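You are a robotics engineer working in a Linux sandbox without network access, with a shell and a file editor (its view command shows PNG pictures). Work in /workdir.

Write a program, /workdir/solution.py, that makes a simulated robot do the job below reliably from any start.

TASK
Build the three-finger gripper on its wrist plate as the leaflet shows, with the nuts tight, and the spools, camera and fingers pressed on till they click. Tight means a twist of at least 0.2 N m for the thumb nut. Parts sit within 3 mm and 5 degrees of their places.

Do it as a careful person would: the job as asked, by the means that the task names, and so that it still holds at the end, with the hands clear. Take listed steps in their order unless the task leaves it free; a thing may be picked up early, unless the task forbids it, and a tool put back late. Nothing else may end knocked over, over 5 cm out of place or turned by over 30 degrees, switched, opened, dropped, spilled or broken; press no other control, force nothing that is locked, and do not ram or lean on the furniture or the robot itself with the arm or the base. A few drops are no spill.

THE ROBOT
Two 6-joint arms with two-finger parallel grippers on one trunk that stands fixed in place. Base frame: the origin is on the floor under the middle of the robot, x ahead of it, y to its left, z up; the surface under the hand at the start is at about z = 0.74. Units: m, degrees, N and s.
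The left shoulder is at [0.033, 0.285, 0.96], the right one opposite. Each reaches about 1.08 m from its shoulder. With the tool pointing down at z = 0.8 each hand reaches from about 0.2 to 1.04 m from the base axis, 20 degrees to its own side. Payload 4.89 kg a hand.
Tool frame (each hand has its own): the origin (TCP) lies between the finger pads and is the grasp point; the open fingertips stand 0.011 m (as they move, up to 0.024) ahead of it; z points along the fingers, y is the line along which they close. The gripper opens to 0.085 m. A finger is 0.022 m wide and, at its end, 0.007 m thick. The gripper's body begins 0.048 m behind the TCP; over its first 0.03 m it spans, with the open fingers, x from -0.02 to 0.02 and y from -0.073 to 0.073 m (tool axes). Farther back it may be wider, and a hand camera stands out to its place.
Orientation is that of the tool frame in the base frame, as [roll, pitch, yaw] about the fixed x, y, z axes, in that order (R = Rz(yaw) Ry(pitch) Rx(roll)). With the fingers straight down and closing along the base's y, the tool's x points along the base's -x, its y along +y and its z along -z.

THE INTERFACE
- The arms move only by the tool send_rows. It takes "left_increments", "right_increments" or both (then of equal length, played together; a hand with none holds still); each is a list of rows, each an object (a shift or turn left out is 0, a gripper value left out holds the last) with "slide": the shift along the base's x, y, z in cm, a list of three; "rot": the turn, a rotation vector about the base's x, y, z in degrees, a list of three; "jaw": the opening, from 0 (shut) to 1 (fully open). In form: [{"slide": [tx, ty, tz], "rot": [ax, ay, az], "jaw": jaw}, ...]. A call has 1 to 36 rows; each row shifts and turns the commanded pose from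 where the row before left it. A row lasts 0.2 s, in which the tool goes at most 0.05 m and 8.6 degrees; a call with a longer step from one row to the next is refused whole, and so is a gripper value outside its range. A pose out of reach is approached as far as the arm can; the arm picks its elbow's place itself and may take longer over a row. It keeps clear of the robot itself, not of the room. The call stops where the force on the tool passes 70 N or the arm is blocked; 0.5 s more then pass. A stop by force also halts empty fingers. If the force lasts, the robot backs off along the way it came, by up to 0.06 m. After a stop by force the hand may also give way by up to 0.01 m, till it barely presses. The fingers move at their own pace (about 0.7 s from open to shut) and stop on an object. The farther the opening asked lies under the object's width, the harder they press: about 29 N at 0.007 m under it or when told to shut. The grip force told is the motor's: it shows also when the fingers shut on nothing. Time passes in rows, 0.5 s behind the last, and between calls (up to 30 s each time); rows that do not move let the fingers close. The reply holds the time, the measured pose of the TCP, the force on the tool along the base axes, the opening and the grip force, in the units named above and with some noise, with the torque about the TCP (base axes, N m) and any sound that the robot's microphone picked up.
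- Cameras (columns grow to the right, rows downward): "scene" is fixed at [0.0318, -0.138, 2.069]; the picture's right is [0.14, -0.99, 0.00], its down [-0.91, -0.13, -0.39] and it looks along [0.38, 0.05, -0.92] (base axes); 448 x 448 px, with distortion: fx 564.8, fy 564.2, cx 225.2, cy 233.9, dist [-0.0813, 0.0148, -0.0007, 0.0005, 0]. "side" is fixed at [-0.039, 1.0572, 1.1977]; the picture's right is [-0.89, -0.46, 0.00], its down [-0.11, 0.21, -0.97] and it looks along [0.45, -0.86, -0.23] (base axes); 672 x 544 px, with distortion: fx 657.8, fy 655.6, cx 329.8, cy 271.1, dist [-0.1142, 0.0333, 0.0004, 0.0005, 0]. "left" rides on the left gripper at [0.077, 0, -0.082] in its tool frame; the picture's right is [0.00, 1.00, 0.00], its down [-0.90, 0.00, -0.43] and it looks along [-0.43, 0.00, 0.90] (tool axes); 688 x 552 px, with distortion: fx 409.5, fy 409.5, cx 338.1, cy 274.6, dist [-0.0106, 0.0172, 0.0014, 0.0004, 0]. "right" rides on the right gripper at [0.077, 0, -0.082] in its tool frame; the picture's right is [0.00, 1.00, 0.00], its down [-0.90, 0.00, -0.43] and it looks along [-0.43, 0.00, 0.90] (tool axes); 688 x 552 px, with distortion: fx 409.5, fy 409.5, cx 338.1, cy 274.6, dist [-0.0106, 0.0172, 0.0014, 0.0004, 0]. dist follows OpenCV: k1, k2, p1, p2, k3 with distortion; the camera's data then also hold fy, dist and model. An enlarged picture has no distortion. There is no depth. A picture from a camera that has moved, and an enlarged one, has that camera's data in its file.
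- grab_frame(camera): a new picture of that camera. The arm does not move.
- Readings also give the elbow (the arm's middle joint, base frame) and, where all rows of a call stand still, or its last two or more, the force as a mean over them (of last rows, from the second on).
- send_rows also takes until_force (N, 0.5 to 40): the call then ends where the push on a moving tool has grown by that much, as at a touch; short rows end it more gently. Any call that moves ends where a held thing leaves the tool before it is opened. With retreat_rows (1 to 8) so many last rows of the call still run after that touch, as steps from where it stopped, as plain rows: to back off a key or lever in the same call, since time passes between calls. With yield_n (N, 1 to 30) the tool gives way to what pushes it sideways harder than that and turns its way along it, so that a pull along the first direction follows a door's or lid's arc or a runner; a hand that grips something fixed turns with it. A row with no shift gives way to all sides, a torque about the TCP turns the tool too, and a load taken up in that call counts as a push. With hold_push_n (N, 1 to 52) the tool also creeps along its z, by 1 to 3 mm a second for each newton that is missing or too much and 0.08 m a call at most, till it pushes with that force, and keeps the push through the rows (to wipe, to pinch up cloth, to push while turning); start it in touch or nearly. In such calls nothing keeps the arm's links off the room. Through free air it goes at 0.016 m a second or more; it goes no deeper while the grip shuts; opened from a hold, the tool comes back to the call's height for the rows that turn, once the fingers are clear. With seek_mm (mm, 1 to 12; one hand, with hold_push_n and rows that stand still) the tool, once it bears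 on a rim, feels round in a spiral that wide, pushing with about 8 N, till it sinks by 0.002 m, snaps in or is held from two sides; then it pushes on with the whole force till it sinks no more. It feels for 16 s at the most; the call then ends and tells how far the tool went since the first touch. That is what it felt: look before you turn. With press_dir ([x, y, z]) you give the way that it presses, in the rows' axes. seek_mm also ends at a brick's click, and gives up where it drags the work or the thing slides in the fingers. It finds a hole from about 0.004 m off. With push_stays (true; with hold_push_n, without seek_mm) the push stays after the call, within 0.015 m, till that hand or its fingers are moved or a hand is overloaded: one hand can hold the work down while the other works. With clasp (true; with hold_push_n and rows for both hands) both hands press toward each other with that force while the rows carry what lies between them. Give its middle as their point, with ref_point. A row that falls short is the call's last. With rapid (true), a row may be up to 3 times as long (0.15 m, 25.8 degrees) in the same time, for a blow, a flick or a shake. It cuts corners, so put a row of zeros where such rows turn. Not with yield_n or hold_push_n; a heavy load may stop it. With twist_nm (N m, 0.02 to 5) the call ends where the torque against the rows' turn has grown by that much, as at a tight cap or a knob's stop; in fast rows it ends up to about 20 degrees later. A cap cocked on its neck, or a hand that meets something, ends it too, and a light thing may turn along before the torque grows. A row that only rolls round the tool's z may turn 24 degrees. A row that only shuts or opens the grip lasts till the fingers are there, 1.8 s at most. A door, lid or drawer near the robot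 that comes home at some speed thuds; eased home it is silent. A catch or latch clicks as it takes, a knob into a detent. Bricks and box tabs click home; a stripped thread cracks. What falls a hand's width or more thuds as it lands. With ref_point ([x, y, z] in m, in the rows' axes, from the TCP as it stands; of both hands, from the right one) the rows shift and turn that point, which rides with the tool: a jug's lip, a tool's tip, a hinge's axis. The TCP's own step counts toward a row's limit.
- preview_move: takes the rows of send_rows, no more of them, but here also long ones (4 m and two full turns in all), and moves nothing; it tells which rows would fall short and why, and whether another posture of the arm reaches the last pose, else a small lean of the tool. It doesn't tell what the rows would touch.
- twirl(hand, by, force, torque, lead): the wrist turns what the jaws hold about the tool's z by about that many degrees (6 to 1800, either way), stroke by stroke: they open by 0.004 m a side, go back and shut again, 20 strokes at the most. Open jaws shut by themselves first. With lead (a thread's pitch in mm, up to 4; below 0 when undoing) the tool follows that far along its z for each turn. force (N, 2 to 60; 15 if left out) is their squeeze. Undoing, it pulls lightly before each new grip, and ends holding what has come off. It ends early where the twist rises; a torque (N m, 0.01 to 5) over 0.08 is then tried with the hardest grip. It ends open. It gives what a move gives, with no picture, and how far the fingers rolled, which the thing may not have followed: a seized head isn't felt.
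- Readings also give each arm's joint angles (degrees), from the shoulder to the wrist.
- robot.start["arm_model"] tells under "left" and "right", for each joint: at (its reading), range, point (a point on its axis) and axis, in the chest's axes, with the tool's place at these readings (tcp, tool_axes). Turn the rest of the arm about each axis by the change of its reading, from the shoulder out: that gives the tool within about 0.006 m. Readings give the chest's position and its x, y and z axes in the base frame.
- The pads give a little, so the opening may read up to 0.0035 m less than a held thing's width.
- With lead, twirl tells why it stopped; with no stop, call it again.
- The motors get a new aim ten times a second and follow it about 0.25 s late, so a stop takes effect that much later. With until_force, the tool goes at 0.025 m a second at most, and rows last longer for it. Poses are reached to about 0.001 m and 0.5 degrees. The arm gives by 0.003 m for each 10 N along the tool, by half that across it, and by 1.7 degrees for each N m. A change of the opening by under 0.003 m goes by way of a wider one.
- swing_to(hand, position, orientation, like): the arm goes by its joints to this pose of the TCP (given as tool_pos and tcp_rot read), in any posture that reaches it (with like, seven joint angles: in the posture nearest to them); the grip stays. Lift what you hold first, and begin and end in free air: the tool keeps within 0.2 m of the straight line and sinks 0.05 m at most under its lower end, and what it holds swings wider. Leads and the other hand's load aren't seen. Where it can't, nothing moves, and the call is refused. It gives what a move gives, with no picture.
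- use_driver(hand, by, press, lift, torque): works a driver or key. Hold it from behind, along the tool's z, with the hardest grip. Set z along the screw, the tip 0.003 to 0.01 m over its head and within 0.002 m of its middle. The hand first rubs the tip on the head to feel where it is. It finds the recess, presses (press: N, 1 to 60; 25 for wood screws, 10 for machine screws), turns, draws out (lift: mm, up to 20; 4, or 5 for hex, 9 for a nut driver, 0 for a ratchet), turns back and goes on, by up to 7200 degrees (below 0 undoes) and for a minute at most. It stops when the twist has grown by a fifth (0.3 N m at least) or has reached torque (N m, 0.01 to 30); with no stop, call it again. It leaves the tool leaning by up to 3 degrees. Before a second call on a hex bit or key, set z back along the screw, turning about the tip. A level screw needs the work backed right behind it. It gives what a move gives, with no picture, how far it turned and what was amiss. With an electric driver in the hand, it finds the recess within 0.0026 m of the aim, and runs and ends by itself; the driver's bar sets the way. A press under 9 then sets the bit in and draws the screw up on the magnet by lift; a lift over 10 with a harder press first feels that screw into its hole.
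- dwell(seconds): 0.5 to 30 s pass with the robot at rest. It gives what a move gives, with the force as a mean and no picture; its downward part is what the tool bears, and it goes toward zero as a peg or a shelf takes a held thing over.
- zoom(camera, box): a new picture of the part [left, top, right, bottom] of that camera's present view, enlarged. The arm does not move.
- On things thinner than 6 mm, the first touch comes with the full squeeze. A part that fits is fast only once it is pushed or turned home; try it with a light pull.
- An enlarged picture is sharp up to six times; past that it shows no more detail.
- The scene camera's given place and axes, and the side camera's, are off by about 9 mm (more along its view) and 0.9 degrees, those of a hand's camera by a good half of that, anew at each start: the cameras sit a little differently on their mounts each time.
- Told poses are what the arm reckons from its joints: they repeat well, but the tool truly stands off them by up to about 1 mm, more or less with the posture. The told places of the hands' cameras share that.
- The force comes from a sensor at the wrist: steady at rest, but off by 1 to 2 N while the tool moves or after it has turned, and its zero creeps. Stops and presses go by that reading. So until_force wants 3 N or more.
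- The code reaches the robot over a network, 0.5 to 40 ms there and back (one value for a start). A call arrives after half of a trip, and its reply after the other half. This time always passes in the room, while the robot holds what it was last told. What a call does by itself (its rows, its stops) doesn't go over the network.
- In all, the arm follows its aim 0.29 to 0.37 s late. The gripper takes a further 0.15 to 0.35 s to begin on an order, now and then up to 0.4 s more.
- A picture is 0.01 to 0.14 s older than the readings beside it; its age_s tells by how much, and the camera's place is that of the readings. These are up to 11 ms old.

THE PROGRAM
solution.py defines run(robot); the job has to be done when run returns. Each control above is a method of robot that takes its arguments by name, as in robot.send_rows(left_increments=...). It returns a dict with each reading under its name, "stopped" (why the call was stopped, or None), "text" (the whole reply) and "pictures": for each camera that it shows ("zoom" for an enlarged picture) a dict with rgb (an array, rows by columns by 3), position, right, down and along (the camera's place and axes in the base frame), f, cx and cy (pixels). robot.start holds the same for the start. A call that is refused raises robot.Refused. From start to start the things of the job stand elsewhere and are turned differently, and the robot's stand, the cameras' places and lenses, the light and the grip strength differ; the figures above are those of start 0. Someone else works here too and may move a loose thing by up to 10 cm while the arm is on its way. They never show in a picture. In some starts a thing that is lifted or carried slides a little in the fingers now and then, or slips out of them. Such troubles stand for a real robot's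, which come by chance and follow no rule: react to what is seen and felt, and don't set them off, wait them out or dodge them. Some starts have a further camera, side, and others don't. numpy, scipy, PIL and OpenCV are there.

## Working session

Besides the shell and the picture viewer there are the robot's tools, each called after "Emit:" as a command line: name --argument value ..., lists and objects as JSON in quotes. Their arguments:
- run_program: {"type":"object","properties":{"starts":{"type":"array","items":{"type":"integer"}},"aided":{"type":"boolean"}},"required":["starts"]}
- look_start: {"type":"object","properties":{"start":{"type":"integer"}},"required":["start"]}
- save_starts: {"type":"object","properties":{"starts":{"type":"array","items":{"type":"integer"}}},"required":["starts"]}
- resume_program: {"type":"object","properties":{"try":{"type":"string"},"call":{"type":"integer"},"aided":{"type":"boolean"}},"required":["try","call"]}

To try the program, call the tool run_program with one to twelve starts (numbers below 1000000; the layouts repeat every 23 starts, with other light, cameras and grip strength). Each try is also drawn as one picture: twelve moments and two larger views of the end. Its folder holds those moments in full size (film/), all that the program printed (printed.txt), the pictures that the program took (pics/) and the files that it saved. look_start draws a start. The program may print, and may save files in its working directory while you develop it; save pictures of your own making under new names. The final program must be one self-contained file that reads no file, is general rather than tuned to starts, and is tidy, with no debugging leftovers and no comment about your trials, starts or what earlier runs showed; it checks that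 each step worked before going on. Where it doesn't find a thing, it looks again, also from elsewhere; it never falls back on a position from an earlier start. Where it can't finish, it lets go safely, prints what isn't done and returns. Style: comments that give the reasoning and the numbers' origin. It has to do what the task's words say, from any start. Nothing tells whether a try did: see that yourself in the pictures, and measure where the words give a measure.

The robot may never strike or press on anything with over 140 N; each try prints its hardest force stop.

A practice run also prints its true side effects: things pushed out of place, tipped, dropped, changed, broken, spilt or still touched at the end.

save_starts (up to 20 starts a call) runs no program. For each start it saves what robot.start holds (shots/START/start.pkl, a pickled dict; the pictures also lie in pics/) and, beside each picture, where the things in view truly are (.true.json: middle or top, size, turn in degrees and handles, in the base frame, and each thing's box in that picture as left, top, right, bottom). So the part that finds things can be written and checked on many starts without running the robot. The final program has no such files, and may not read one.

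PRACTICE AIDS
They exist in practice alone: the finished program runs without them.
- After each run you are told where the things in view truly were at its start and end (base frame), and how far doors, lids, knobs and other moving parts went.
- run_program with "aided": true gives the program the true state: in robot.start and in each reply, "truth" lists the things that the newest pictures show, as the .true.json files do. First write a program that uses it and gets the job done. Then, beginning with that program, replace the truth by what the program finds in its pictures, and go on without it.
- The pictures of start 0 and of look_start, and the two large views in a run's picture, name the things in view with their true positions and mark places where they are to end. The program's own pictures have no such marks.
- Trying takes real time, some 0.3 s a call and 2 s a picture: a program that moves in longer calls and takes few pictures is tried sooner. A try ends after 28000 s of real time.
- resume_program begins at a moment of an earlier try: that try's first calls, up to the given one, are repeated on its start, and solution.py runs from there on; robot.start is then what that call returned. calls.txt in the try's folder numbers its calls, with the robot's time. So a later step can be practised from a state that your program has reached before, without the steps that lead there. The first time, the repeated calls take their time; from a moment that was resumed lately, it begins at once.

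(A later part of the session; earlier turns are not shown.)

Emit:
run_program --starts '[1,3,4,6,7,8,10,13]'

```text
start 1: the program ran to its end; ended at 1075 s after 310 calls; force stops 0; side effects: none; picture: runs/013_start1/film.png
truly, at the start (base frame, m): servo motor middle [0.549, -0.071, 0.762], turned 105.0 degrees; spacer pillar middle [0.443, -0.273, 0.761], turned 63.0 degrees; servo motor middle [0.58, 0.056, 0.762], turned 34.0 degrees; spacer pillar middle [0.378, -0.22, 0.761], turned 173.0 degrees; servo motor middle [0.344, -0.041, 0.762], turned -80.0 degrees; spacer pillar middle [0.33, 0.07, 0.761], turned 38.0 degrees; palm plate middle [0.544, -0.406, 0.753], turned -116.0 degrees; finger tip middle [0.489, -0.047, 0.752], turned -179.0 degrees; finger tip middle [0.389, -0.179, 0.752], turned -106.0 degrees; finger tip middle [0.402, -0.109, 0.752], turned -150.0 degrees; tendon spool middle [0.604, -0.026, 0.746], turned 38.0 degrees; tendon spool middle [0.656, 0.149, 0.746], turned -5.0 degrees; tendon spool middle [0.484, 0.112, 0.746], turned 134.0 degrees; thumb nut middle [0.605, -0.525, 0.751], turned 96.0 degrees; thumb nut middle [0.288, -0.387, 0.751], turned 9.0 degrees; thumb nut middle [0.472, -0.649, 0.751], turned -159.0 degrees
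truly, at the end (base frame, m): servo motor middle [0.507, -0.169, 0.78], turned -90.0 degrees; spacer pillar middle [0.479, -0.144, 0.789], turned 18.0 degrees; servo motor middle [0.507, -0.231, 0.78], turned -90.0 degrees; spacer pillar middle [0.56, -0.199, 0.789], turned 173.0 degrees; servo motor middle [0.507, -0.2, 0.78], turned -90.0 degrees; spacer pillar middle [0.479, -0.256, 0.789], turned 39.0 degrees; palm plate middle [0.519, -0.2, 0.823], turned -90.0 degrees; finger tip middle [0.476, -0.2, 0.906], turned 151.0 degrees; finger tip middle [0.536, -0.164, 0.906], turned -91.0 degrees; finger tip middle [0.536, -0.236, 0.906], turned -134.0 degrees; tendon spool middle [0.516, -0.231, 0.8], turned 68.0 degrees; tendon spool middle [0.516, -0.169, 0.8], turned 25.0 degrees; tendon spool middle [0.516, -0.2, 0.8], turned 134.0 degrees; thumb nut middle [0.479, -0.144, 0.827], turned 149.0 degrees; thumb nut middle [0.479, -0.256, 0.827], turned 35.0 degrees; thumb nut middle [0.56, -0.2, 0.827], turned -58.0 degrees
thumb nut: it slipped out of the fingers
The gripper is built.

start 3: the program ran to its end; ended at 1215 s after 298 calls; force stops 0; side effects: none; picture: runs/013_start3/film.png
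truly, at the start (base frame, m): servo motor middle [0.418, -0.073, 0.762], turned -12.0 degrees; spacer pillar middle [0.466, 0.029, 0.761], turned -33.0 degrees; servo motor middle [0.653, 0.103, 0.762], turned 48.0 degrees; spacer pillar middle [0.814, 0.218, 0.761], turned -69.0 degrees; servo motor middle [0.498, 0.265, 0.762], turned 31.0 degrees; spacer pillar middle [0.496, -0.122, 0.761], turned 120.0 degrees; palm plate middle [0.648, -0.257, 0.753], turned -63.0 degrees; finger tip middle [0.688, -0.082, 0.752], turned -56.0 degrees; finger tip middle [0.771, 0.184, 0.752], turned 93.0 degrees; finger tip middle [0.669, 0.05, 0.752], turned 8.0 degrees; tendon spool middle [0.43, -0.139, 0.746], turned 24.0 degrees; tendon spool middle [0.472, -0.063, 0.746], turned 146.0 degrees; tendon spool middle [0.552, 0.172, 0.746], turned 175.0 degrees; thumb nut middle [0.498, -0.545, 0.751], turned 85.0 degrees; thumb nut middle [0.491, -0.309, 0.751], turned 67.0 degrees; thumb nut middle [0.662, -0.504, 0.751], turned -86.0 degrees
truly, at the end (base frame, m): servo motor middle [0.557, -0.1, 0.78], turned -90.0 degrees; spacer pillar middle [0.61, -0.1, 0.789], turned -48.0 degrees; servo motor middle [0.557, -0.069, 0.78], turned -90.0 degrees; spacer pillar middle [0.529, -0.156, 0.789], turned -174.0 degrees; servo motor middle [0.557, -0.131, 0.78], turned -90.0 degrees; spacer pillar middle [0.529, -0.044, 0.789], turned 75.0 degrees; palm plate middle [0.568, -0.1, 0.823], turned -90.0 degrees; finger tip middle [0.585, -0.136, 0.906], turned 79.0 degrees; finger tip middle [0.585, -0.064, 0.906], turned 78.0 degrees; finger tip middle [0.526, -0.1, 0.906], turned -7.0 degrees; tendon spool middle [0.566, -0.131, 0.8], turned 38.0 degrees; tendon spool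 middle [0.566, -0.1, 0.8], turned 161.0 degrees; tendon spool middle [0.566, -0.069, 0.8], turned -171.0 degrees; thumb nut middle [0.529, -0.044, 0.827], turned 134.0 degrees; thumb nut middle [0.61, -0.1, 0.827], turned -23.0 degrees; thumb nut middle [0.529, -0.156, 0.827], turned -72.0 degrees
thumb nut: it is not where it was seen
The gripper is built.

start 4: the program ran to its end; ended at 145 s after 76 calls; force stops 0; side effects: none; picture: runs/013_start4/film.png
truly, at the start (base frame, m): servo motor middle [0.266, -0.224, 0.762], turned -96.0 degrees; spacer pillar middle [0.582, -0.11, 0.761], turned 113.0 degrees; servo motor middle [0.308, -0.036, 0.762], turned -119.0 degrees; spacer pillar middle [0.249, -0.062, 0.761], turned -130.0 degrees; servo motor middle [0.529, -0.046, 0.762], turned 89.0 degrees; spacer pillar middle [0.501, 0.183, 0.761], turned 4.0 degrees; palm plate middle [0.528, -0.28, 0.753], turned 141.0 degrees; finger tip middle [0.456, 0.129, 0.752], turned -180.0 degrees; finger tip middle [0.391, -0.039, 0.752], turned -71.0 degrees; finger tip middle [0.251, -0.008, 0.752], turned -176.0 degrees; tendon spool middle [0.449, 0.257, 0.746], turned 168.0 degrees; tendon spool middle [0.27, 0.248, 0.746], turned -89.0 degrees; tendon spool middle [0.286, 0.191, 0.746], turned 40.0 degrees; thumb nut middle [0.246, -0.28, 0.751], turned 31.0 degrees; thumb nut middle [0.341, -0.449, 0.751], turned 14.0 degrees; thumb nut middle [0.315, -0.147, 0.751], turned -148.0 degrees
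truly, at the end (base frame, m): servo motor middle [0.22, -0.233, 0.75], turned -168.0 degrees; spacer pillar middle [0.582, -0.11, 0.761], turned 113.0 degrees; servo motor middle [0.308, -0.036, 0.762], turned -119.0 degrees; spacer pillar middle [0.249, -0.062, 0.761], turned -130.0 degrees; servo motor middle [0.529, -0.046, 0.762], turned 89.0 degrees; spacer pillar middle [0.501, 0.183, 0.761], turned 4.0 degrees; palm plate middle [0.528, -0.28, 0.753], turned 141.0 degrees; finger tip middle [0.456, 0.129, 0.752], turned -180.0 degrees; finger tip middle [0.391, -0.039, 0.752], turned -71.0 degrees; finger tip middle [0.251, -0.008, 0.752], turned -176.0 degrees; tendon spool middle [0.449, 0.257, 0.746], turned 168.0 degrees; tendon spool middle [0.27, 0.248, 0.746], turned -89.0 degrees; tendon spool middle [0.286, 0.191, 0.746], turned 40.0 degrees; thumb nut middle [0.246, -0.28, 0.751], turned 31.0 degrees; thumb nut middle [0.341, -0.449, 0.751], turned 14.0 degrees; thumb nut middle [0.315, -0.147, 0.751], turned -148.0 degrees
servo: it slipped out of the fingers
servo: the arm fell short
servo: the arm fell short
servo: the arm fell short
servo: the arm fell short
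servo: the arm fell short
servo: the arm fell short
servo: the arm fell short
servo: the arm fell short
servo: the arm fell short
Stopped: the servo could not be fitted
Not fitted: servo, servo, servo, spool, spool, spool, pillar, pillar, pillar, palm plate, thumb nut, thumb nut, thumb nut, camera, thumb, finger, finger, finger tip, finger tip, finger tip

start 6: the program ran to its end; ended at 1053 s after 285 calls; force stops 0; side effects: none; picture: runs/013_start6/film.png
truly, at the start (base frame, m): servo motor middle [0.52, 0.132, 0.762], turned 179.0 degrees; spacer pillar middle [0.647, 0.225, 0.761], turned -4.0 degrees; servo motor middle [0.533, -0.007, 0.762], turned 127.0 degrees; spacer pillar middle [0.388, 0.233, 0.761], turned 51.0 degrees; servo motor middle [0.603, 0.103, 0.762], turned 65.0 degrees; spacer pillar middle [0.733, 0.142, 0.761], turned -25.0 degrees; palm plate middle [0.708, -0.299, 0.753], turned 44.0 degrees; finger tip middle [0.561, 0.044, 0.752], turned 82.0 degrees; finger tip middle [0.68, 0.122, 0.752], turned 99.0 degrees; finger tip middle [0.671, 0.01, 0.752], turned 88.0 degrees; tendon spool middle [0.776, -0.077, 0.746], turned -15.0 degrees; tendon spool middle [0.687, -0.144, 0.746], turned -77.0 degrees; tendon spool middle [0.712, -0.035, 0.746], turned 103.0 degrees; thumb nut middle [0.557, -0.322, 0.751], turned -141.0 degrees; thumb nut middle [0.588, -0.466, 0.751], turned -92.0 degrees; thumb nut middle [0.769, -0.172, 0.751], turned 97.0 degrees
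truly, at the end (base frame, m): servo motor middle [0.607, -0.069, 0.78], turned -90.0 degrees; spacer pillar middle [0.579, -0.044, 0.789], turned -94.0 degrees; servo motor middle [0.607, -0.131, 0.78], turned -90.0 degrees; spacer pillar middle [0.579, -0.155, 0.789], turned -39.0 degrees; servo motor middle [0.607, -0.099, 0.78], turned -90.0 degrees; spacer pillar middle [0.66, -0.1, 0.789], turned -40.0 degrees; palm plate middle [0.619, -0.1, 0.823], turned -90.0 degrees; finger tip middle [0.636, -0.064, 0.906], turned 38.0 degrees; finger tip middle [0.576, -0.099, 0.906], turned 83.0 degrees; finger tip middle [0.635, -0.135, 0.906], turned -152.0 degrees; tendon spool middle [0.616, -0.099, 0.8], turned 15.0 degrees; tendon spool middle [0.616, -0.131, 0.8], turned -152.0 degrees; tendon spool middle [0.616, -0.069, 0.8], turned 148.0 degrees; thumb nut middle [0.66, -0.1, 0.827], turned -64.0 degrees; thumb nut middle [0.579, -0.044, 0.827], turned -60.0 degrees; thumb nut middle [0.579, -0.156, 0.827], turned 82.0 degrees
The gripper is built.

start 7: the program ran to its end; ended at 1152 s after 352 calls; force stops 0; side effects: none; picture: runs/013_start7/film.png
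truly, at the start (base frame, m): servo motor middle [0.57, -0.062, 0.762], turned -75.0 degrees; spacer pillar middle [0.781, 0.142, 0.761], turned 59.0 degrees; servo motor middle [0.519, -0.121, 0.762], turned -28.0 degrees; spacer pillar middle [0.75, -0.145, 0.761], turned 157.0 degrees; servo motor middle [0.513, 0.046, 0.762], turned -54.0 degrees; spacer pillar middle [0.635, 0.186, 0.761], turned -20.0 degrees; palm plate middle [0.643, -0.355, 0.753], turned -138.0 degrees; finger tip middle [0.747, -0.035, 0.752], turned -112.0 degrees; finger tip middle [0.785, 0.054, 0.752], turned 5.0 degrees; finger tip middle [0.426, 0.09, 0.752], turned 115.0 degrees; tendon spool middle [0.629, 0.091, 0.746], turned 134.0 degrees; tendon spool middle [0.565, -0.016, 0.746], turned -124.0 degrees; tendon spool middle [0.507, -0.178, 0.746], turned 93.0 degrees; thumb nut middle [0.436, -0.409, 0.751], turned -30.0 degrees; thumb nut middle [0.413, -0.183, 0.751], turned 75.0 degrees; thumb nut middle [0.431, -0.496, 0.751], turned -49.0 degrees
truly, at the end (base frame, m): servo motor middle [0.607, -0.18, 0.78], turned -90.0 degrees; spacer pillar middle [0.579, -0.206, 0.789], turned -30.0 degrees; servo motor middle [0.607, -0.119, 0.78], turned -90.0 degrees; spacer pillar middle [0.66, -0.149, 0.789], turned 158.0 degrees; servo motor middle [0.607, -0.15, 0.78], turned -90.0 degrees; spacer pillar middle [0.579, -0.094, 0.789], turned -28.0 degrees; palm plate middle [0.619, -0.149, 0.823], turned -90.0 degrees; finger tip middle [0.635, -0.113, 0.906], turned -111.0 degrees; finger tip middle [0.635, -0.186, 0.906], turned -11.0 degrees; finger tip middle [0.576, -0.149, 0.906], turned 85.0 degrees; tendon spool middle [0.616, -0.15, 0.8], turned 149.0 degrees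; tendon spool middle [0.616, -0.18, 0.8], turned -112.0 degrees; tendon spool middle [0.616, -0.119, 0.8], turned 154.0 degrees; thumb nut middle [0.579, -0.206, 0.827], turned 78.0 degrees; thumb nut middle [0.579, -0.094, 0.827], turned 67.0 degrees; thumb nut middle [0.66, -0.15, 0.827], turned 47.0 degrees
pillar: it slipped out of the fingers
thumb nut: it slipped out of the fingers
The gripper is built.

start 8: the program ran to its end; ended at 1218 s after 311 calls; force stops 0; side effects: none; picture: runs/013_start8/film.png
truly, at the start (base frame, m): servo motor middle [0.353, -0.134, 0.762], turned 135.0 degrees; spacer pillar middle [0.62, 0.021, 0.761], turned 100.0 degrees; servo motor middle [0.535, 0.144, 0.762], turned -115.0 degrees; spacer pillar middle [0.617, 0.236, 0.761], turned 14.0 degrees; servo motor middle [0.316, 0.076, 0.762], turned 94.0 degrees; spacer pillar middle [0.592, -0.122, 0.761], turned 133.0 degrees; palm plate middle [0.609, -0.253, 0.753], turned -15.0 degrees; finger tip middle [0.427, -0.02, 0.752], turned 39.0 degrees; finger tip middle [0.293, 0.148, 0.752], turned 104.0 degrees; finger tip middle [0.378, 0.095, 0.752], turned 93.0 degrees; tendon spool middle [0.296, 0.253, 0.746], turned -38.0 degrees; tendon spool middle [0.496, 0.059, 0.746], turned -59.0 degrees; tendon spool middle [0.434, 0.142, 0.746], turned 8.0 degrees; thumb nut middle [0.769, -0.338, 0.751], turned 74.0 degrees; thumb nut middle [0.633, -0.411, 0.751], turned 6.0 degrees; thumb nut middle [0.442, -0.471, 0.751], turned -22.0 degrees
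truly, at the end (base frame, m): servo motor middle [0.507, -0.069, 0.78], turned -90.0 degrees; spacer pillar middle [0.56, -0.1, 0.789], turned 99.0 degrees; servo motor middle [0.507, -0.131, 0.78], turned -90.0 degrees; spacer pillar middle [0.48, -0.044, 0.789], turned -32.0 degrees; servo motor middle [0.507, -0.1, 0.78], turned -90.0 degrees; spacer pillar middle [0.479, -0.156, 0.789], turned 43.0 degrees; palm plate middle [0.518, -0.1, 0.823], turned -90.0 degrees; finger tip middle [0.535, -0.064, 0.906], turned 69.0 degrees; finger tip middle [0.535, -0.137, 0.906], turned 89.0 degrees; finger tip middle [0.476, -0.1, 0.906], turned 79.0 degrees; tendon spool middle [0.516, -0.131, 0.8], turned -83.0 degrees; tendon spool middle [0.516, -0.069, 0.8], turned -28.0 degrees; tendon spool middle [0.516, -0.1, 0.8], turned 8.0 degrees; thumb nut middle [0.479, -0.156, 0.827], turned 59.0 degrees; thumb nut middle [0.56, -0.1, 0.827], turned 96.0 degrees; thumb nut middle [0.479, -0.044, 0.827], turned 27.0 degrees
The gripper is built.

start 10: the program ran to its end; ended at 1072 s after 306 calls; force stops 0; side effects: none; picture: runs/013_start10/film.png
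truly, at the start (base frame, m): servo motor middle [0.768, 0.024, 0.762], turned 69.0 degrees; spacer pillar middle [0.49, -0.235, 0.761], turned 164.0 degrees; servo motor middle [0.498, 0.021, 0.762], turned 135.0 degrees; spacer pillar middle [0.662, -0.191, 0.761], turned 164.0 degrees; servo motor middle [0.395, 0.095, 0.762], turned 159.0 degrees; spacer pillar middle [0.45, -0.013, 0.761], turned 156.0 degrees; palm plate middle [0.716, -0.462, 0.753], turned -19.0 degrees; finger tip middle [0.543, -0.264, 0.752], turned -117.0 degrees; finger tip middle [0.748, -0.168, 0.752], turned 47.0 degrees; finger tip middle [0.721, -0.022, 0.752], turned 148.0 degrees; tendon spool middle [0.486, -0.16, 0.746], turned 34.0 degrees; tendon spool middle [0.532, -0.065, 0.746], turned -133.0 degrees; tendon spool middle [0.72, -0.33, 0.746], turned 169.0 degrees; thumb nut middle [0.441, -0.593, 0.751], turned -148.0 degrees; thumb nut middle [0.564, -0.532, 0.751], turned 162.0 degrees; thumb nut middle [0.692, -0.646, 0.751], turned 85.0 degrees
truly, at the end (base frame, m): servo motor middle [0.607, -0.25, 0.78], turned -90.0 degrees; spacer pillar middle [0.579, -0.194, 0.789], turned 103.0 degrees; servo motor middle [0.607, -0.281, 0.78], turned -90.0 degrees; spacer pillar middle [0.579, -0.306, 0.789], turned -121.0 degrees; servo motor middle [0.607, -0.219, 0.78], turned -90.0 degrees; spacer pillar middle [0.66, -0.25, 0.789], turned 126.0 degrees; palm plate middle [0.619, -0.25, 0.823], turned -90.0 degrees; finger tip middle [0.635, -0.286, 0.906], turned -131.0 degrees; finger tip middle [0.636, -0.214, 0.906], turned 62.0 degrees; finger tip middle [0.577, -0.25, 0.906], turned 133.0 degrees; tendon spool middle [0.616, -0.25, 0.8], turned 65.0 degrees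; tendon spool middle [0.616, -0.281, 0.8], turned -103.0 degrees; tendon spool middle [0.616, -0.219, 0.8], turned -130.0 degrees; thumb nut middle [0.579, -0.194, 0.827], turned -105.0 degrees; thumb nut middle [0.579, -0.306, 0.827], turned 176.0 degrees; thumb nut middle [0.66, -0.25, 0.827], turned 100.0 degrees
The gripper is built.

start 13: the program ran to its end; ended at 1116 s after 306 calls; force stops 0; side effects: none; picture: runs/013_start13/film.png
truly, at the start (base frame, m): servo motor middle [0.448, 0.001, 0.762], turned 146.0 degrees; spacer pillar middle [0.534, 0.111, 0.761], turned 10.0 degrees; servo motor middle [0.56, -0.026, 0.762], turned 119.0 degrees; spacer pillar middle [0.583, 0.038, 0.761], turned 89.0 degrees; servo motor middle [0.364, 0.147, 0.762], turned 137.0 degrees; spacer pillar middle [0.58, -0.105, 0.761], turned 87.0 degrees; palm plate middle [0.584, -0.306, 0.753], turned 156.0 degrees; finger tip middle [0.332, -0.165, 0.752], turned 54.0 degrees; finger tip middle [0.369, -0.016, 0.752], turned -62.0 degrees; finger tip middle [0.317, -0.1, 0.752], turned -153.0 degrees; tendon spool middle [0.292, -0.001, 0.746], turned -26.0 degrees; tendon spool middle [0.397, -0.085, 0.746], turned -122.0 degrees; tendon spool middle [0.425, 0.091, 0.746], turned -68.0 degrees; thumb nut middle [0.465, -0.449, 0.751], turned -87.0 degrees; thumb nut middle [0.29, -0.453, 0.751], turned 166.0 degrees; thumb nut middle [0.439, -0.193, 0.751], turned 71.0 degrees
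truly, at the end (base frame, m): servo motor middle [0.507, -0.15, 0.78], turned -90.0 degrees; spacer pillar middle [0.479, -0.093, 0.789], turned -81.0 degrees; servo motor middle [0.507, -0.119, 0.78], turned -90.0 degrees; spacer pillar middle [0.56, -0.15, 0.789], turned 74.0 degrees; servo motor middle [0.507, -0.181, 0.78], turned -90.0 degrees; spacer pillar middle [0.479, -0.206, 0.789], turned 86.0 degrees; palm plate middle [0.518, -0.15, 0.823], turned -90.0 degrees; finger tip middle [0.535, -0.114, 0.906], turned 40.0 degrees; finger tip middle [0.535, -0.186, 0.906], turned -91.0 degrees; finger tip middle [0.476, -0.149, 0.906], turned -168.0 degrees; tendon spool middle [0.516, -0.119, 0.8], turned -11.0 degrees; tendon spool middle [0.516, -0.15, 0.8], turned -106.0 degrees; tendon spool middle [0.516, -0.181, 0.8], turned -52.0 degrees; thumb nut middle [0.56, -0.15, 0.827], turned -10.0 degrees; thumb nut middle [0.479, -0.094, 0.827], turned -166.0 degrees; thumb nut middle [0.479, -0.206, 0.827], turned 101.0 degrees
The gripper is built.
```

```bash
cd /workdir && ls && wc -l src/*.py dbg.py && cat build.sh lg.sh && ls runs | tail -30
```

```text
b1.py
b2.py
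b3.py
b4.py
b5.py
build.sh
core.py
dbg.py
dev.py
ed.py
ex.py
exp1.py
exp_base.py
fake.py
lg.sh
meta.py
mont.py
pfit.py
pics
runs
shots
solution.py
src
start0
t1.py
t10.py
t11.py
t2.py
t3.py
t4.py
t5.py
t6.py
t7.py
t8.py
t9.py
tab.py
ti.py
tmp
truth.py
vis.py
x_drops.py
   18 src/a_head.py
  190 src/b_geom.py
  185 src/c_parts.py
  161 src/d_match.py
  156 src/e_find.py
  165 src/f_arm.py
  233 src/g_bench.py
  582 src/h_job.py
   61 dbg.py
 1751 total
#!/bin/bash
# build.sh [extra files]: core.py = the program; solution.py = the program plus extra files
cd /workdir; cat src/*.py > core.py; cat core.py "$@" > solution.py
#!/bin/bash
# short digest of a run's log
for r in "$@"; do echo "== $r $(tail -1 /workdir/runs/$r/log.txt | cut -d' ' -f1-2)"; grep -e SETBACK -e SHIFT -e SLID -e UNSEEN -e examined -e 'put down' -e ' down ' -e stray -e thud -e pop -e crack -e 'out of reach' -e Error -e 'File ' /workdir/runs/$r/log.txt | sed -e 's/  */ /g' | cut -c1-150 | head -${N:-30}; grep found /workdir/runs/$r/log.txt | grep -v 'found 20'; done
003_start0
004_start0
005_start0
006_start0
006_start11
006_start12
006_start2
006_start5
006_start9
007_start0
007_start9
008_start0
008_start9
009_start0
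009_start11
009_start2
009_start5
010_start23
010_start25
011_start23
012_start12
012_start9
013_start1
013_start10
013_start13
013_start3
013_start4
013_start6
013_start7
013_start8
```

```bash
cd /workdir && cat src/a_head.py src/b_geom.py src/c_parts.py
```

```text
"""Builds the three-finger gripper on its wrist plate, in the order of the leaflet.

The right hand assembles; the left one hands over what the right cannot reach. Every part is
found by its colour, located by fitting its edges to close pictures, measured again between the
fingers, fitted under force control and finally checked by height, sound and sight.

Lengths are in mm, angles in degrees and poses are 4 x 4 matrices in the base frame.
"""
import contextlib
import itertools
import re

import cv2
import numpy as np
from scipy import ndimage
from scipy.spatial import ConvexHull
from scipy.spatial.transform import Rotation


# ------------------------------------------------------------------------------------------------
# Poses and solids
# ------------------------------------------------------------------------------------------------

UP = np.array([0.0, 0.0, 1.0])
TABLE = 740.0               # the height of its top


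def shift(x=0.0, y=0.0, z=0.0):
    pose = np.eye(4)
    pose[:3, 3] = x, y, z
    return pose


def turn(x=0.0, y=0.0, z=0.0):
    """The turn by this rotation vector."""
    pose = np.eye(4)
    pose[:3, :3] = cv2.Rodrigues(np.radians([x, y, z]))[0]
    return pose


def inverse(pose):
    back = np.eye(4)
    back[:3, :3] = pose[:3, :3].T
    back[:3, 3] = -pose[:3, 3] @ pose[:3, :3]
    return back


def carry(pose, points):
    return np.asarray(points, float) @ pose[:3, :3].T + pose[:3, 3]


def nudged(pose, step, about=(0, 0, 0)):
    """The pose shifted by step[:3] and turned by step[3:] about a point of its own."""
    pivot = carry(pose, about)
    return shift(*(pivot + step[:3])) @ turn(*step[3:6]) @ shift(*-pivot) @ pose


def turn_between(a, b):
    return Rotation.from_matrix(b[:3, :3] @ a[:3, :3].T).as_rotvec(degrees=True)


def near(a, b, distance, angle):
    return length((a - b)[:3, 3]) < distance and length(turn_between(a, b)) < angle


def heading(pose):
    return np.degrees(np.arctan2(-pose[0, 1], pose[1, 1]))


def lean(pose):
    """How far the pose's z is from pointing up."""
    return np.degrees(np.arccos(np.clip(pose[2, 2], -1, 1)))


def wrap(angle):
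    return (angle + 180) % 360 - 180


def length(vectors):
    return np.linalg.norm(vectors, axis=-1)


def ranked(trials):
    """Tuples that begin with a score, the best first."""
    return sorted(trials, key=lambda trial: -trial[0])


def circle(radius, at=(0, 0), corners=32):
    angles = np.arange(corners) * 2 * np.pi / corners
    return radius * np.c_[np.cos(angles), np.sin(angles)] + at


def oblong(width, depth, at=(0, 0)):
    return np.array([[-1, -1], [1, -1], [1, 1], [-1, 1]]) * [width / 2, depth / 2] + at


def rounded(outline, radius):
    """A convex outline, given anticlockwise, with its corners rounded."""
    outline, points = np.asarray(outline, float), []
    for before, corner, after in zip(np.roll(outline, 1, 0), outline, np.roll(outline, -1, 0)):
        first = np.arctan2(before[0] - corner[0], corner[1] - before[1])
        sweep = (np.arctan2(corner[0] - after[0], after[1] - corner[1]) - first) % (2 * np.pi)
        angles = first + sweep * np.linspace(0, 1, 5)
        spokes = radius * np.c_[np.cos(angles), np.sin(angles)]
        points.append(corner - spokes[2] / np.cos(sweep / 2) + spokes)
    return np.vstack(points)


def layers(outline, *heights):
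    return np.vstack([np.c_[outline, np.full(len(outline), z)] for z in heights])


def lathe(*profile, at=(0, 0)):
    """The points of a round solid, from pairs of radius and height."""
    return np.vstack([layers(circle(radius, at), z) for radius, z in profile])


def block(xs, ys, zs):
    return np.array(list(itertools.product(xs, ys, zs)), float)


class Shape:
    """A rigid thing: convex solids as (points, tone), and closed lines on its level faces as
    (points, +1 on a face that looks up or -1 on one that looks down)."""

    def __init__(self, solids, marks=(), spacing=1.5):
        self.solids, self.marks = solids, marks
        self.corners = np.vstack([points for points, _ in solids])
        self.middle = (self.corners.min(0) + self.corners.max(0)) / 2
        self.radius = length(self.corners - self.middle).max()
        self.height = self.corners[:, 2].max()
        self.planes, edges = [], []
        for points, _ in solids:
            hull = ConvexHull(points)
            self.planes.append(np.unique(hull.equations.round(5), axis=0))
            normals = hull.equations[:, :3]
            for face, side in np.ndindex(hull.neighbors.shape):
                other = hull.neighbors[face, side]
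                if face < other and normals[face] @ normals[other] < 0.9999:
                    ends = points[np.delete(hull.simplices[face], side)]
                    edges.append((*ends, normals[face], normals[other]))
        for points, facing in marks:
            edges += [(a, b, facing * UP, facing * UP)
                      for a, b in zip(points, np.roll(points, 1, 0))]
        samples = []
        for a, b, left, right in edges:
            count = max(1, round(length(b - a) / spacing))
            samples += [(a + (b - a) * (k + 0.5) / count, (b - a) / length(b - a), left, right)
                        for k in range(count)]
        self.points, self.tangents, self.left, self.right = np.array(samples).transpose(1, 0, 2)
        # Faces that meet at over 60 degrees are lit differently enough to show their edge.
        marked = (self.left == self.right).all(1)
        self.crease = marked | ((self.left * self.right).sum(1) < 0.5)
        # A mark may lie up to 1 mm deep in its face, at the foot of a chamfer, and still show.
        self.proud = self.points + marked[:, None] * self.left

    def hides(self, eye, points, grown):
        """Which sight lines from the eye to the points pass through the solids."""
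        hidden = np.zeros(len(points), bool)
        for planes in self.planes:
            start = planes[:, :3] @ eye + planes[:, 3] - grown
            rate = (points - eye) @ planes[:, :3].T + 1e-9
            crossing = -start / rate
            enters = np.where(rate < 0, crossing, 0).max(1)
            leaves = np.where(rate > 0, crossing, 1).min(1)
            hidden |= enters < np.minimum(leaves, 1)
        return hidden

    def edges_from(self, eye):
        """The numbers of the edge points that show from there: outlines, creases and marks."""
        left = ((eye - self.points) * self.left).sum(1) > 0
        right = ((eye - self.points) * self.right).sum(1) > 0
        shown = np.flatnonzero((left != right) | (left & self.crease))
        return shown[~self.hides(eye, self.proud[shown], -0.1)]

    def distance(self, points):
        """How far the points are outside (a little too low off the corners)."""
        return np.min([(points @ planes[:, :3].T + planes[:, 3]).max(-1)
                       for planes in self.planes], axis=0)


def gap(some, others, enough=30.0):
    """The least room between two lists of (shape, pose); below 0 where they overlap."""
    for (a, at), (b, bt) in itertools.product(some, others):
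        a_in_b = inverse(bt) @ at
        if b.distance(carry(a_in_b, a.middle)) - a.radius < enough:
            enough = min(enough, b.distance(carry(a_in_b, a.points)).min(),
                         a.distance(carry(inverse(a_in_b), b.points[::2])).min())
    return enough



def in_sight(eye, points, things, grown=0.0):
    """Which of the points no (shape, pose) hides from the eye."""
    shown = np.ones(len(points), bool)
    for shape, pose in things:
        back = inverse(pose)
        start, ends = carry(back, eye), carry(back, points)
        miss = length(np.cross(shape.middle - start, ends - start)) / length(ends - start)
        near = shown & (miss < shape.radius + grown)
        if near.any():
            shown[near] = ~shape.hides(start, ends[near], grown)
    return shown


def grounded(shape, pose):
    """The pose raised or lowered till the shape rests on the table."""
    return shift(z=TABLE - carry(pose, shape.corners)[:, 2].min()) @ pose


# ------------------------------------------------------------------------------------------------
# The robot's hand, as its data and its own camera show it
# ------------------------------------------------------------------------------------------------

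DOWN = turn(y=180)          # fingers down, the hand's camera looking ahead
HAND_CAMERA = shift(77, 0, -81.3) @ turn(y=-25.48) @ turn(z=90)
FULL_OPENING = 85.0
PAD_GIVE = 0.3              # the pads stand this much wider than the opening reads


def tip_ahead(opening):
    """How far the robot's fingertips stand ahead of the TCP: each rides on a 57.5 mm link."""
    return np.sqrt(57.5 ** 2 - (opening / 2 - 5.7) ** 2) - 33.6


def jaw_shapes():
    """One of the robot's fingers, from the middle of its pad's front edge; y points outward."""
    face = np.vstack([rounded(oblong(22, 60, (0, -30)), 4.5)[10:], [(-11, -37.4), (11, -37.4)]])
    rubber, pad = (np.vstack([np.insert(face, 1, y, axis=1) for y in ys])
                   for ys in ((0, 1.3), (1.3, 6.6)))
    back = np.vstack([block((-7.5, 7.5), (6.6, 12), [-6]),
                      block((-7.5, 7.5), (6.6, 13.8), (-13, -38))])
    knuckle = np.vstack([block((-13.5, 13.5), (1.5, 15), [-38]),
                         block((-13.5, 13.5), (1.5, 30), [-45]),
                         block((-19.5, 19.5), (1.5, 42), [-70])])
    solids = [(points, None) for points in (rubber, pad, back, knuckle)]
    return Shape(solids[:2]), Shape(solids, spacing=3)


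PAD, JAW = jaw_shapes()
# The rest of the hand in the tool frame: its linkage, its body, the camera and the flange.
HAND = Shape([(block((-20, 20), (-73, 73), (-90, -45)), None),
              (block((-56, 38), (-45, 45), (-145, -78)), None),
              (block((38, 104), (-20, 20), (-135, -74)), None),
              (block((-42, 42), (-42, 42), (-200, -145)), None)], spacing=8)


def jaw_bodies(tool, opening):
    return [(JAW, tool @ turn(z=side) @ shift(0, opening / 2, tip_ahead(opening)))
            for side in (0, 180)]


def hand_room(tool, opening, things, enough):
    """The least room between the hand and the things. Its bulky part is known only roughly, and
    gets a margin."""
    return min(gap(jaw_bodies(tool, opening), things, enough),
               gap([(HAND, tool)], things, enough + 5) - 5)


# ------------------------------------------------------------------------------------------------
# The kit. All sizes were measured on the parts, in enlarged pictures from several sides.
# ------------------------------------------------------------------------------------------------

# Both plates have this outline; y runs from the straight edge to the single stud.
OUTLINE = rounded([(-70, -45), (70, -45), (70, 30), (30, 68), (-30, 68), (-70, 30)], 12)
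STUDS = [(0, 53), (-56, -28), (56, -28)]
POCKETS = [(0, 0), (-31, 0), (31, 0)]
BOSS = (0, 4)
SOCKETS = [(0, -31), (-36, 28), (36, 28)]           # the wide one, for the thumb, comes first
SHAFT = (0, 9)
SERVO_OUTLINE = np.array([(-10, -20), (10, -20), (10, 15), (5, 20), (-5, 20), (-10, 15)])
RACK_SLOTS = [(60, 0), (0, 0), (-58, 0)]
RACK_FLOOR = 4.0

# Heights on the wrist plate, from the table.
PLATE_TOP = 28.0
STUD_TOP = 89.4


def bore(radius, top, chamfer=0.8):
    return [(layers(circle(radius + chamfer - depth), z - way * depth), way)
            for z, way in ((top, 1), (0, -1)) for depth in {0, chamfer}]


# Bare metal ("steel") is pale where it faces the ceiling and mirrors its surroundings elsewhere.
WRIST = Shape([(layers(OUTLINE, 12.4, PLATE_TOP - 0.4), "dark")]        # less its bevels
              + [(lathe((4, PLATE_TOP - 0.4), (4, STUD_TOP - 3), (3, STUD_TOP), at=at), None)
                 for at in STUDS])
CLAMPED_WRIST = Shape(WRIST.solids
                      + [(layers(oblong(24, 24, (x, 0)), 0, 3), "pale") for x in (-86, 86)]
                      + [(layers(oblong(150, 52), 0, 12), None)])
RACK = Shape([(layers(rounded(oblong(166, 40), 5), 0, 14), "pale"),
              (layers(oblong(214, 24), 0, 5), None)])
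# The leaflet is an A3 board that leans back on a prop.
LEAFLET = Shape([(np.vstack([block((-210, 210), [y], [z])
                             for y, z in ((0, 0), (140, 262), (190, 0))]), "pale")], spacing=6)

SERVO = Shape([(np.vstack([layers(SERVO_OUTLINE * [0.9, 0.95], 0),
                           layers(SERVO_OUTLINE, 1, 26)]), "blue"),
               (np.vstack([layers(SERVO_OUTLINE, 26, 35.1),
                           layers(SERVO_OUTLINE * [0.92, 0.96], 36)]), "dark"),
               (lathe((3, 36), (3, 44.2), (2.2, 45), at=SHAFT), "gold")])
SPOOL = Shape([(lathe((11.5, 0), (12, 0.5), (12, 3.2)), "steel"),
               (lathe((11.8, 3.2), (11.8, 9.1)), None),
               (lathe((12, 9.1), (12, 12)), "steel")], bore(3.15, 12))
PILLAR = Shape([(lathe((8.6, 0), (9, 0.4), (9, 41.5), (8.2, 42)), "steel")], bore(4.5, 42))
PALM = Shape([(layers(OUTLINE, 0, 6), "dark"), (lathe((12, 6), (12, 25.7), at=BOSS), "dark")]
             + [(layers(rounded(oblong(width, 22, at), 3), 6, 15.8), "rim")
                for at, width in zip(SOCKETS, (34, 28, 28))],
             [(layers(circle(4.75, at), z), way) for at in STUDS for z, way in ((6, 1), (0, -1))])
NUT = Shape([(lathe((8, 0), (9, 1), (9, 10)), "gold"), (lathe((12.8, 10), (12.8, 22)), "gold")],
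            bore(4.6, 22, 0))
CAMERA = Shape([(lathe((14.3, 0), (15.4, 1.1), (15.4, 13.1), (15, 14.6), (14, 15.6), (12.5, 16)),
                 "teal")], [(layers(circle(7), 16), 1), (layers(circle(12), 0), -1)])
TIP = Shape([(lathe((8.8, 0), (9.5, 0.7), (9.5, 21.2), (9.1, 22.8), (8, 23.9), (6.4, 24.3)),
              "dark")], [(layers(circle(5.5), 0), -1)])


def finger_shape(width):
    """A finger as it stands, with its knee toward +y."""
    foot = np.array([(3 - width / 2, -6), (width / 2 - 3, -6), (width / 2, 6), (-width / 2, 6)])
    root, knee, end = (layers(oblong(width - 0.3, depth, (0, y)), z)
                       for depth, y, z in ((13.6, 0, 10.5), (15.6, 6.5, 46.2), (13.8, 0, 77.8)))
    return Shape([(layers(foot, 0, 10.5), "red"), (np.vstack([root, knee]), "red"),
                  (np.vstack([knee, end]), "red"), (lathe((5, 77.8), (5, 90.3), (4, 91.3)), "red")])


FINGER, THUMB = finger_shape(18), finger_shape(24)
FULL_RACK = Shape(RACK.solids + [(layers(oblong(18, 14, at), 14, 82), "red") for at in RACK_SLOTS])


class Kind:
    """A kind of part, and how it is found, held and fitted.

    tone, area: its main colour from above, and how many mm2 of that may show as it stands
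    sides: (turn of the jaws about its z, its width between them); a round part takes any turn
    waist: the heights between which it has that width
    hold: where the robot's fingertips lie to fit it, in the part's own frame
    sinks: how far it goes from the first touch to its seat
    joint: what keeps it there: "weight", "friction", "catch" or "thread"
    """

    def __init__(self, name, shape, tone, area, sides, waist, hold, sinks, joint):
        self.name, self.shape, self.tone, self.area = name, shape, tone, area
        self.hold, self.sinks, self.joint = hold, sinks, joint
        # Seen from the side, a servo's blue case tells it from the dark plates.
        self.side_tone = "blue" if shape is SERVO else tone
        self.reversible = shape in (SPOOL, PILLAR)
        self.round = np.isscalar(sides)
        sides = [(yaw, sides) for yaw in range(0, 360, 15)] if self.round else sides
        # Grips from above: the tool's pose in the part's frame, and the width.
        self.grips = [(shift(*hold) @ turn(z=yaw) @ shift(z=tip_ahead(width)) @ DOWN, width)
                      for yaw, width in sides]
        # Where else it can be pinched: a frame whose z runs along the waist and whose y goes from
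        # pad to pad, the width, and the waist's length.
        self.pinches = [(shift(*hold[:2], np.mean(waist)) @ turn(z=yaw), width, np.ptp(waist))
                        for yaw, width in sides]
        if tone == "red":           # across a finger's lower link, which leans by 10 degrees
            self.pinches += [(shift(0, 3.2, 28) @ turn(x=-10.3) @ turn(z=yaw), 14.4, 24)
                             for yaw in (0, 180)]

    def rests(self, grip):
        """Poses on the table that the part can be turned to in this grip, the best first."""
        across = grip[:2, 1] / length(grip[:2, 1])
        return [grounded(self.shape, turn(*angle * across))
                for angle in ((0,) if self.shape is PALM else (0, 90, -90))]


KINDS = {kind.name: kind for kind in (
    # Turned any other way on the palm's boss, the jaws would meet its sockets.
    Kind("palm plate", PALM, "dark", (5000, 22000), [(90, 24), (270, 24)],
         (17, 25), (*BOSS, 12), 20, "weight"),
    Kind("servo", SERVO, "dark", (450, 4000), [(90, 20), (270, 20), (0, 40), (180, 40)],
         (1, 35), (0, 0, 18), 10, "weight"),
    Kind("finger tip", TIP, "dark", (180, 1400), 19, (1, 21), (0, 0, 5), 13, "friction"),
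    Kind("thumb nut", NUT, "gold", (250, 1600), 25.5, (10, 22), (0, 0, 11), 13, "thread"),
    Kind("camera", CAMERA, "teal", (300, 1400), 31, (1, 13), (0, 0, 2.5), 8, "catch"),
    Kind("spool", SPOOL, "pale", (250, 900), 24, (0, 12), (0, 0, 2), 9, "catch"),
    Kind("pillar", PILLAR, "pale", (80, 1000), 18, (0, 42), (0, 0, 22), 62, "weight"),
    Kind("thumb", THUMB, "red", (0, 0), [(90, 24), (270, 24)], (14, 74), (0, 3, 44), 10, "catch"),
    Kind("finger", FINGER, "red", (0, 0), [(90, 18), (270, 18)], (14, 74), (0, 3, 44), 10, "catch"))}

# The leaflet's steps: the kind of part, the number of the step whose part carries it (None for
# the wrist plate), and its seat on that.
PALM_LEVEL = PLATE_TOP + PILLAR.height
STEPS = ([("servo", None, shift(*pocket, 18)) for pocket in POCKETS]
         + [("spool", servo, shift(*SHAFT, 36)) for servo in (0, 1, 2)]
         + [("pillar", None, shift(*stud, PLATE_TOP)) for stud in STUDS]
         + [("palm plate", None, shift(z=PALM_LEVEL))]
         + [("thumb nut", None, shift(*stud, PALM_LEVEL + 6)) for stud in STUDS]
         + [("camera", 9, shift(*BOSS, 18)), ("thumb", 9, shift(*SOCKETS[0], 6) @ turn(z=180))]
         + [("finger", 9, shift(*socket, 6)) for socket in SOCKETS[1:]]
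         + [("finger tip", finger, shift(z=78)) for finger in (14, 15, 16)])
```

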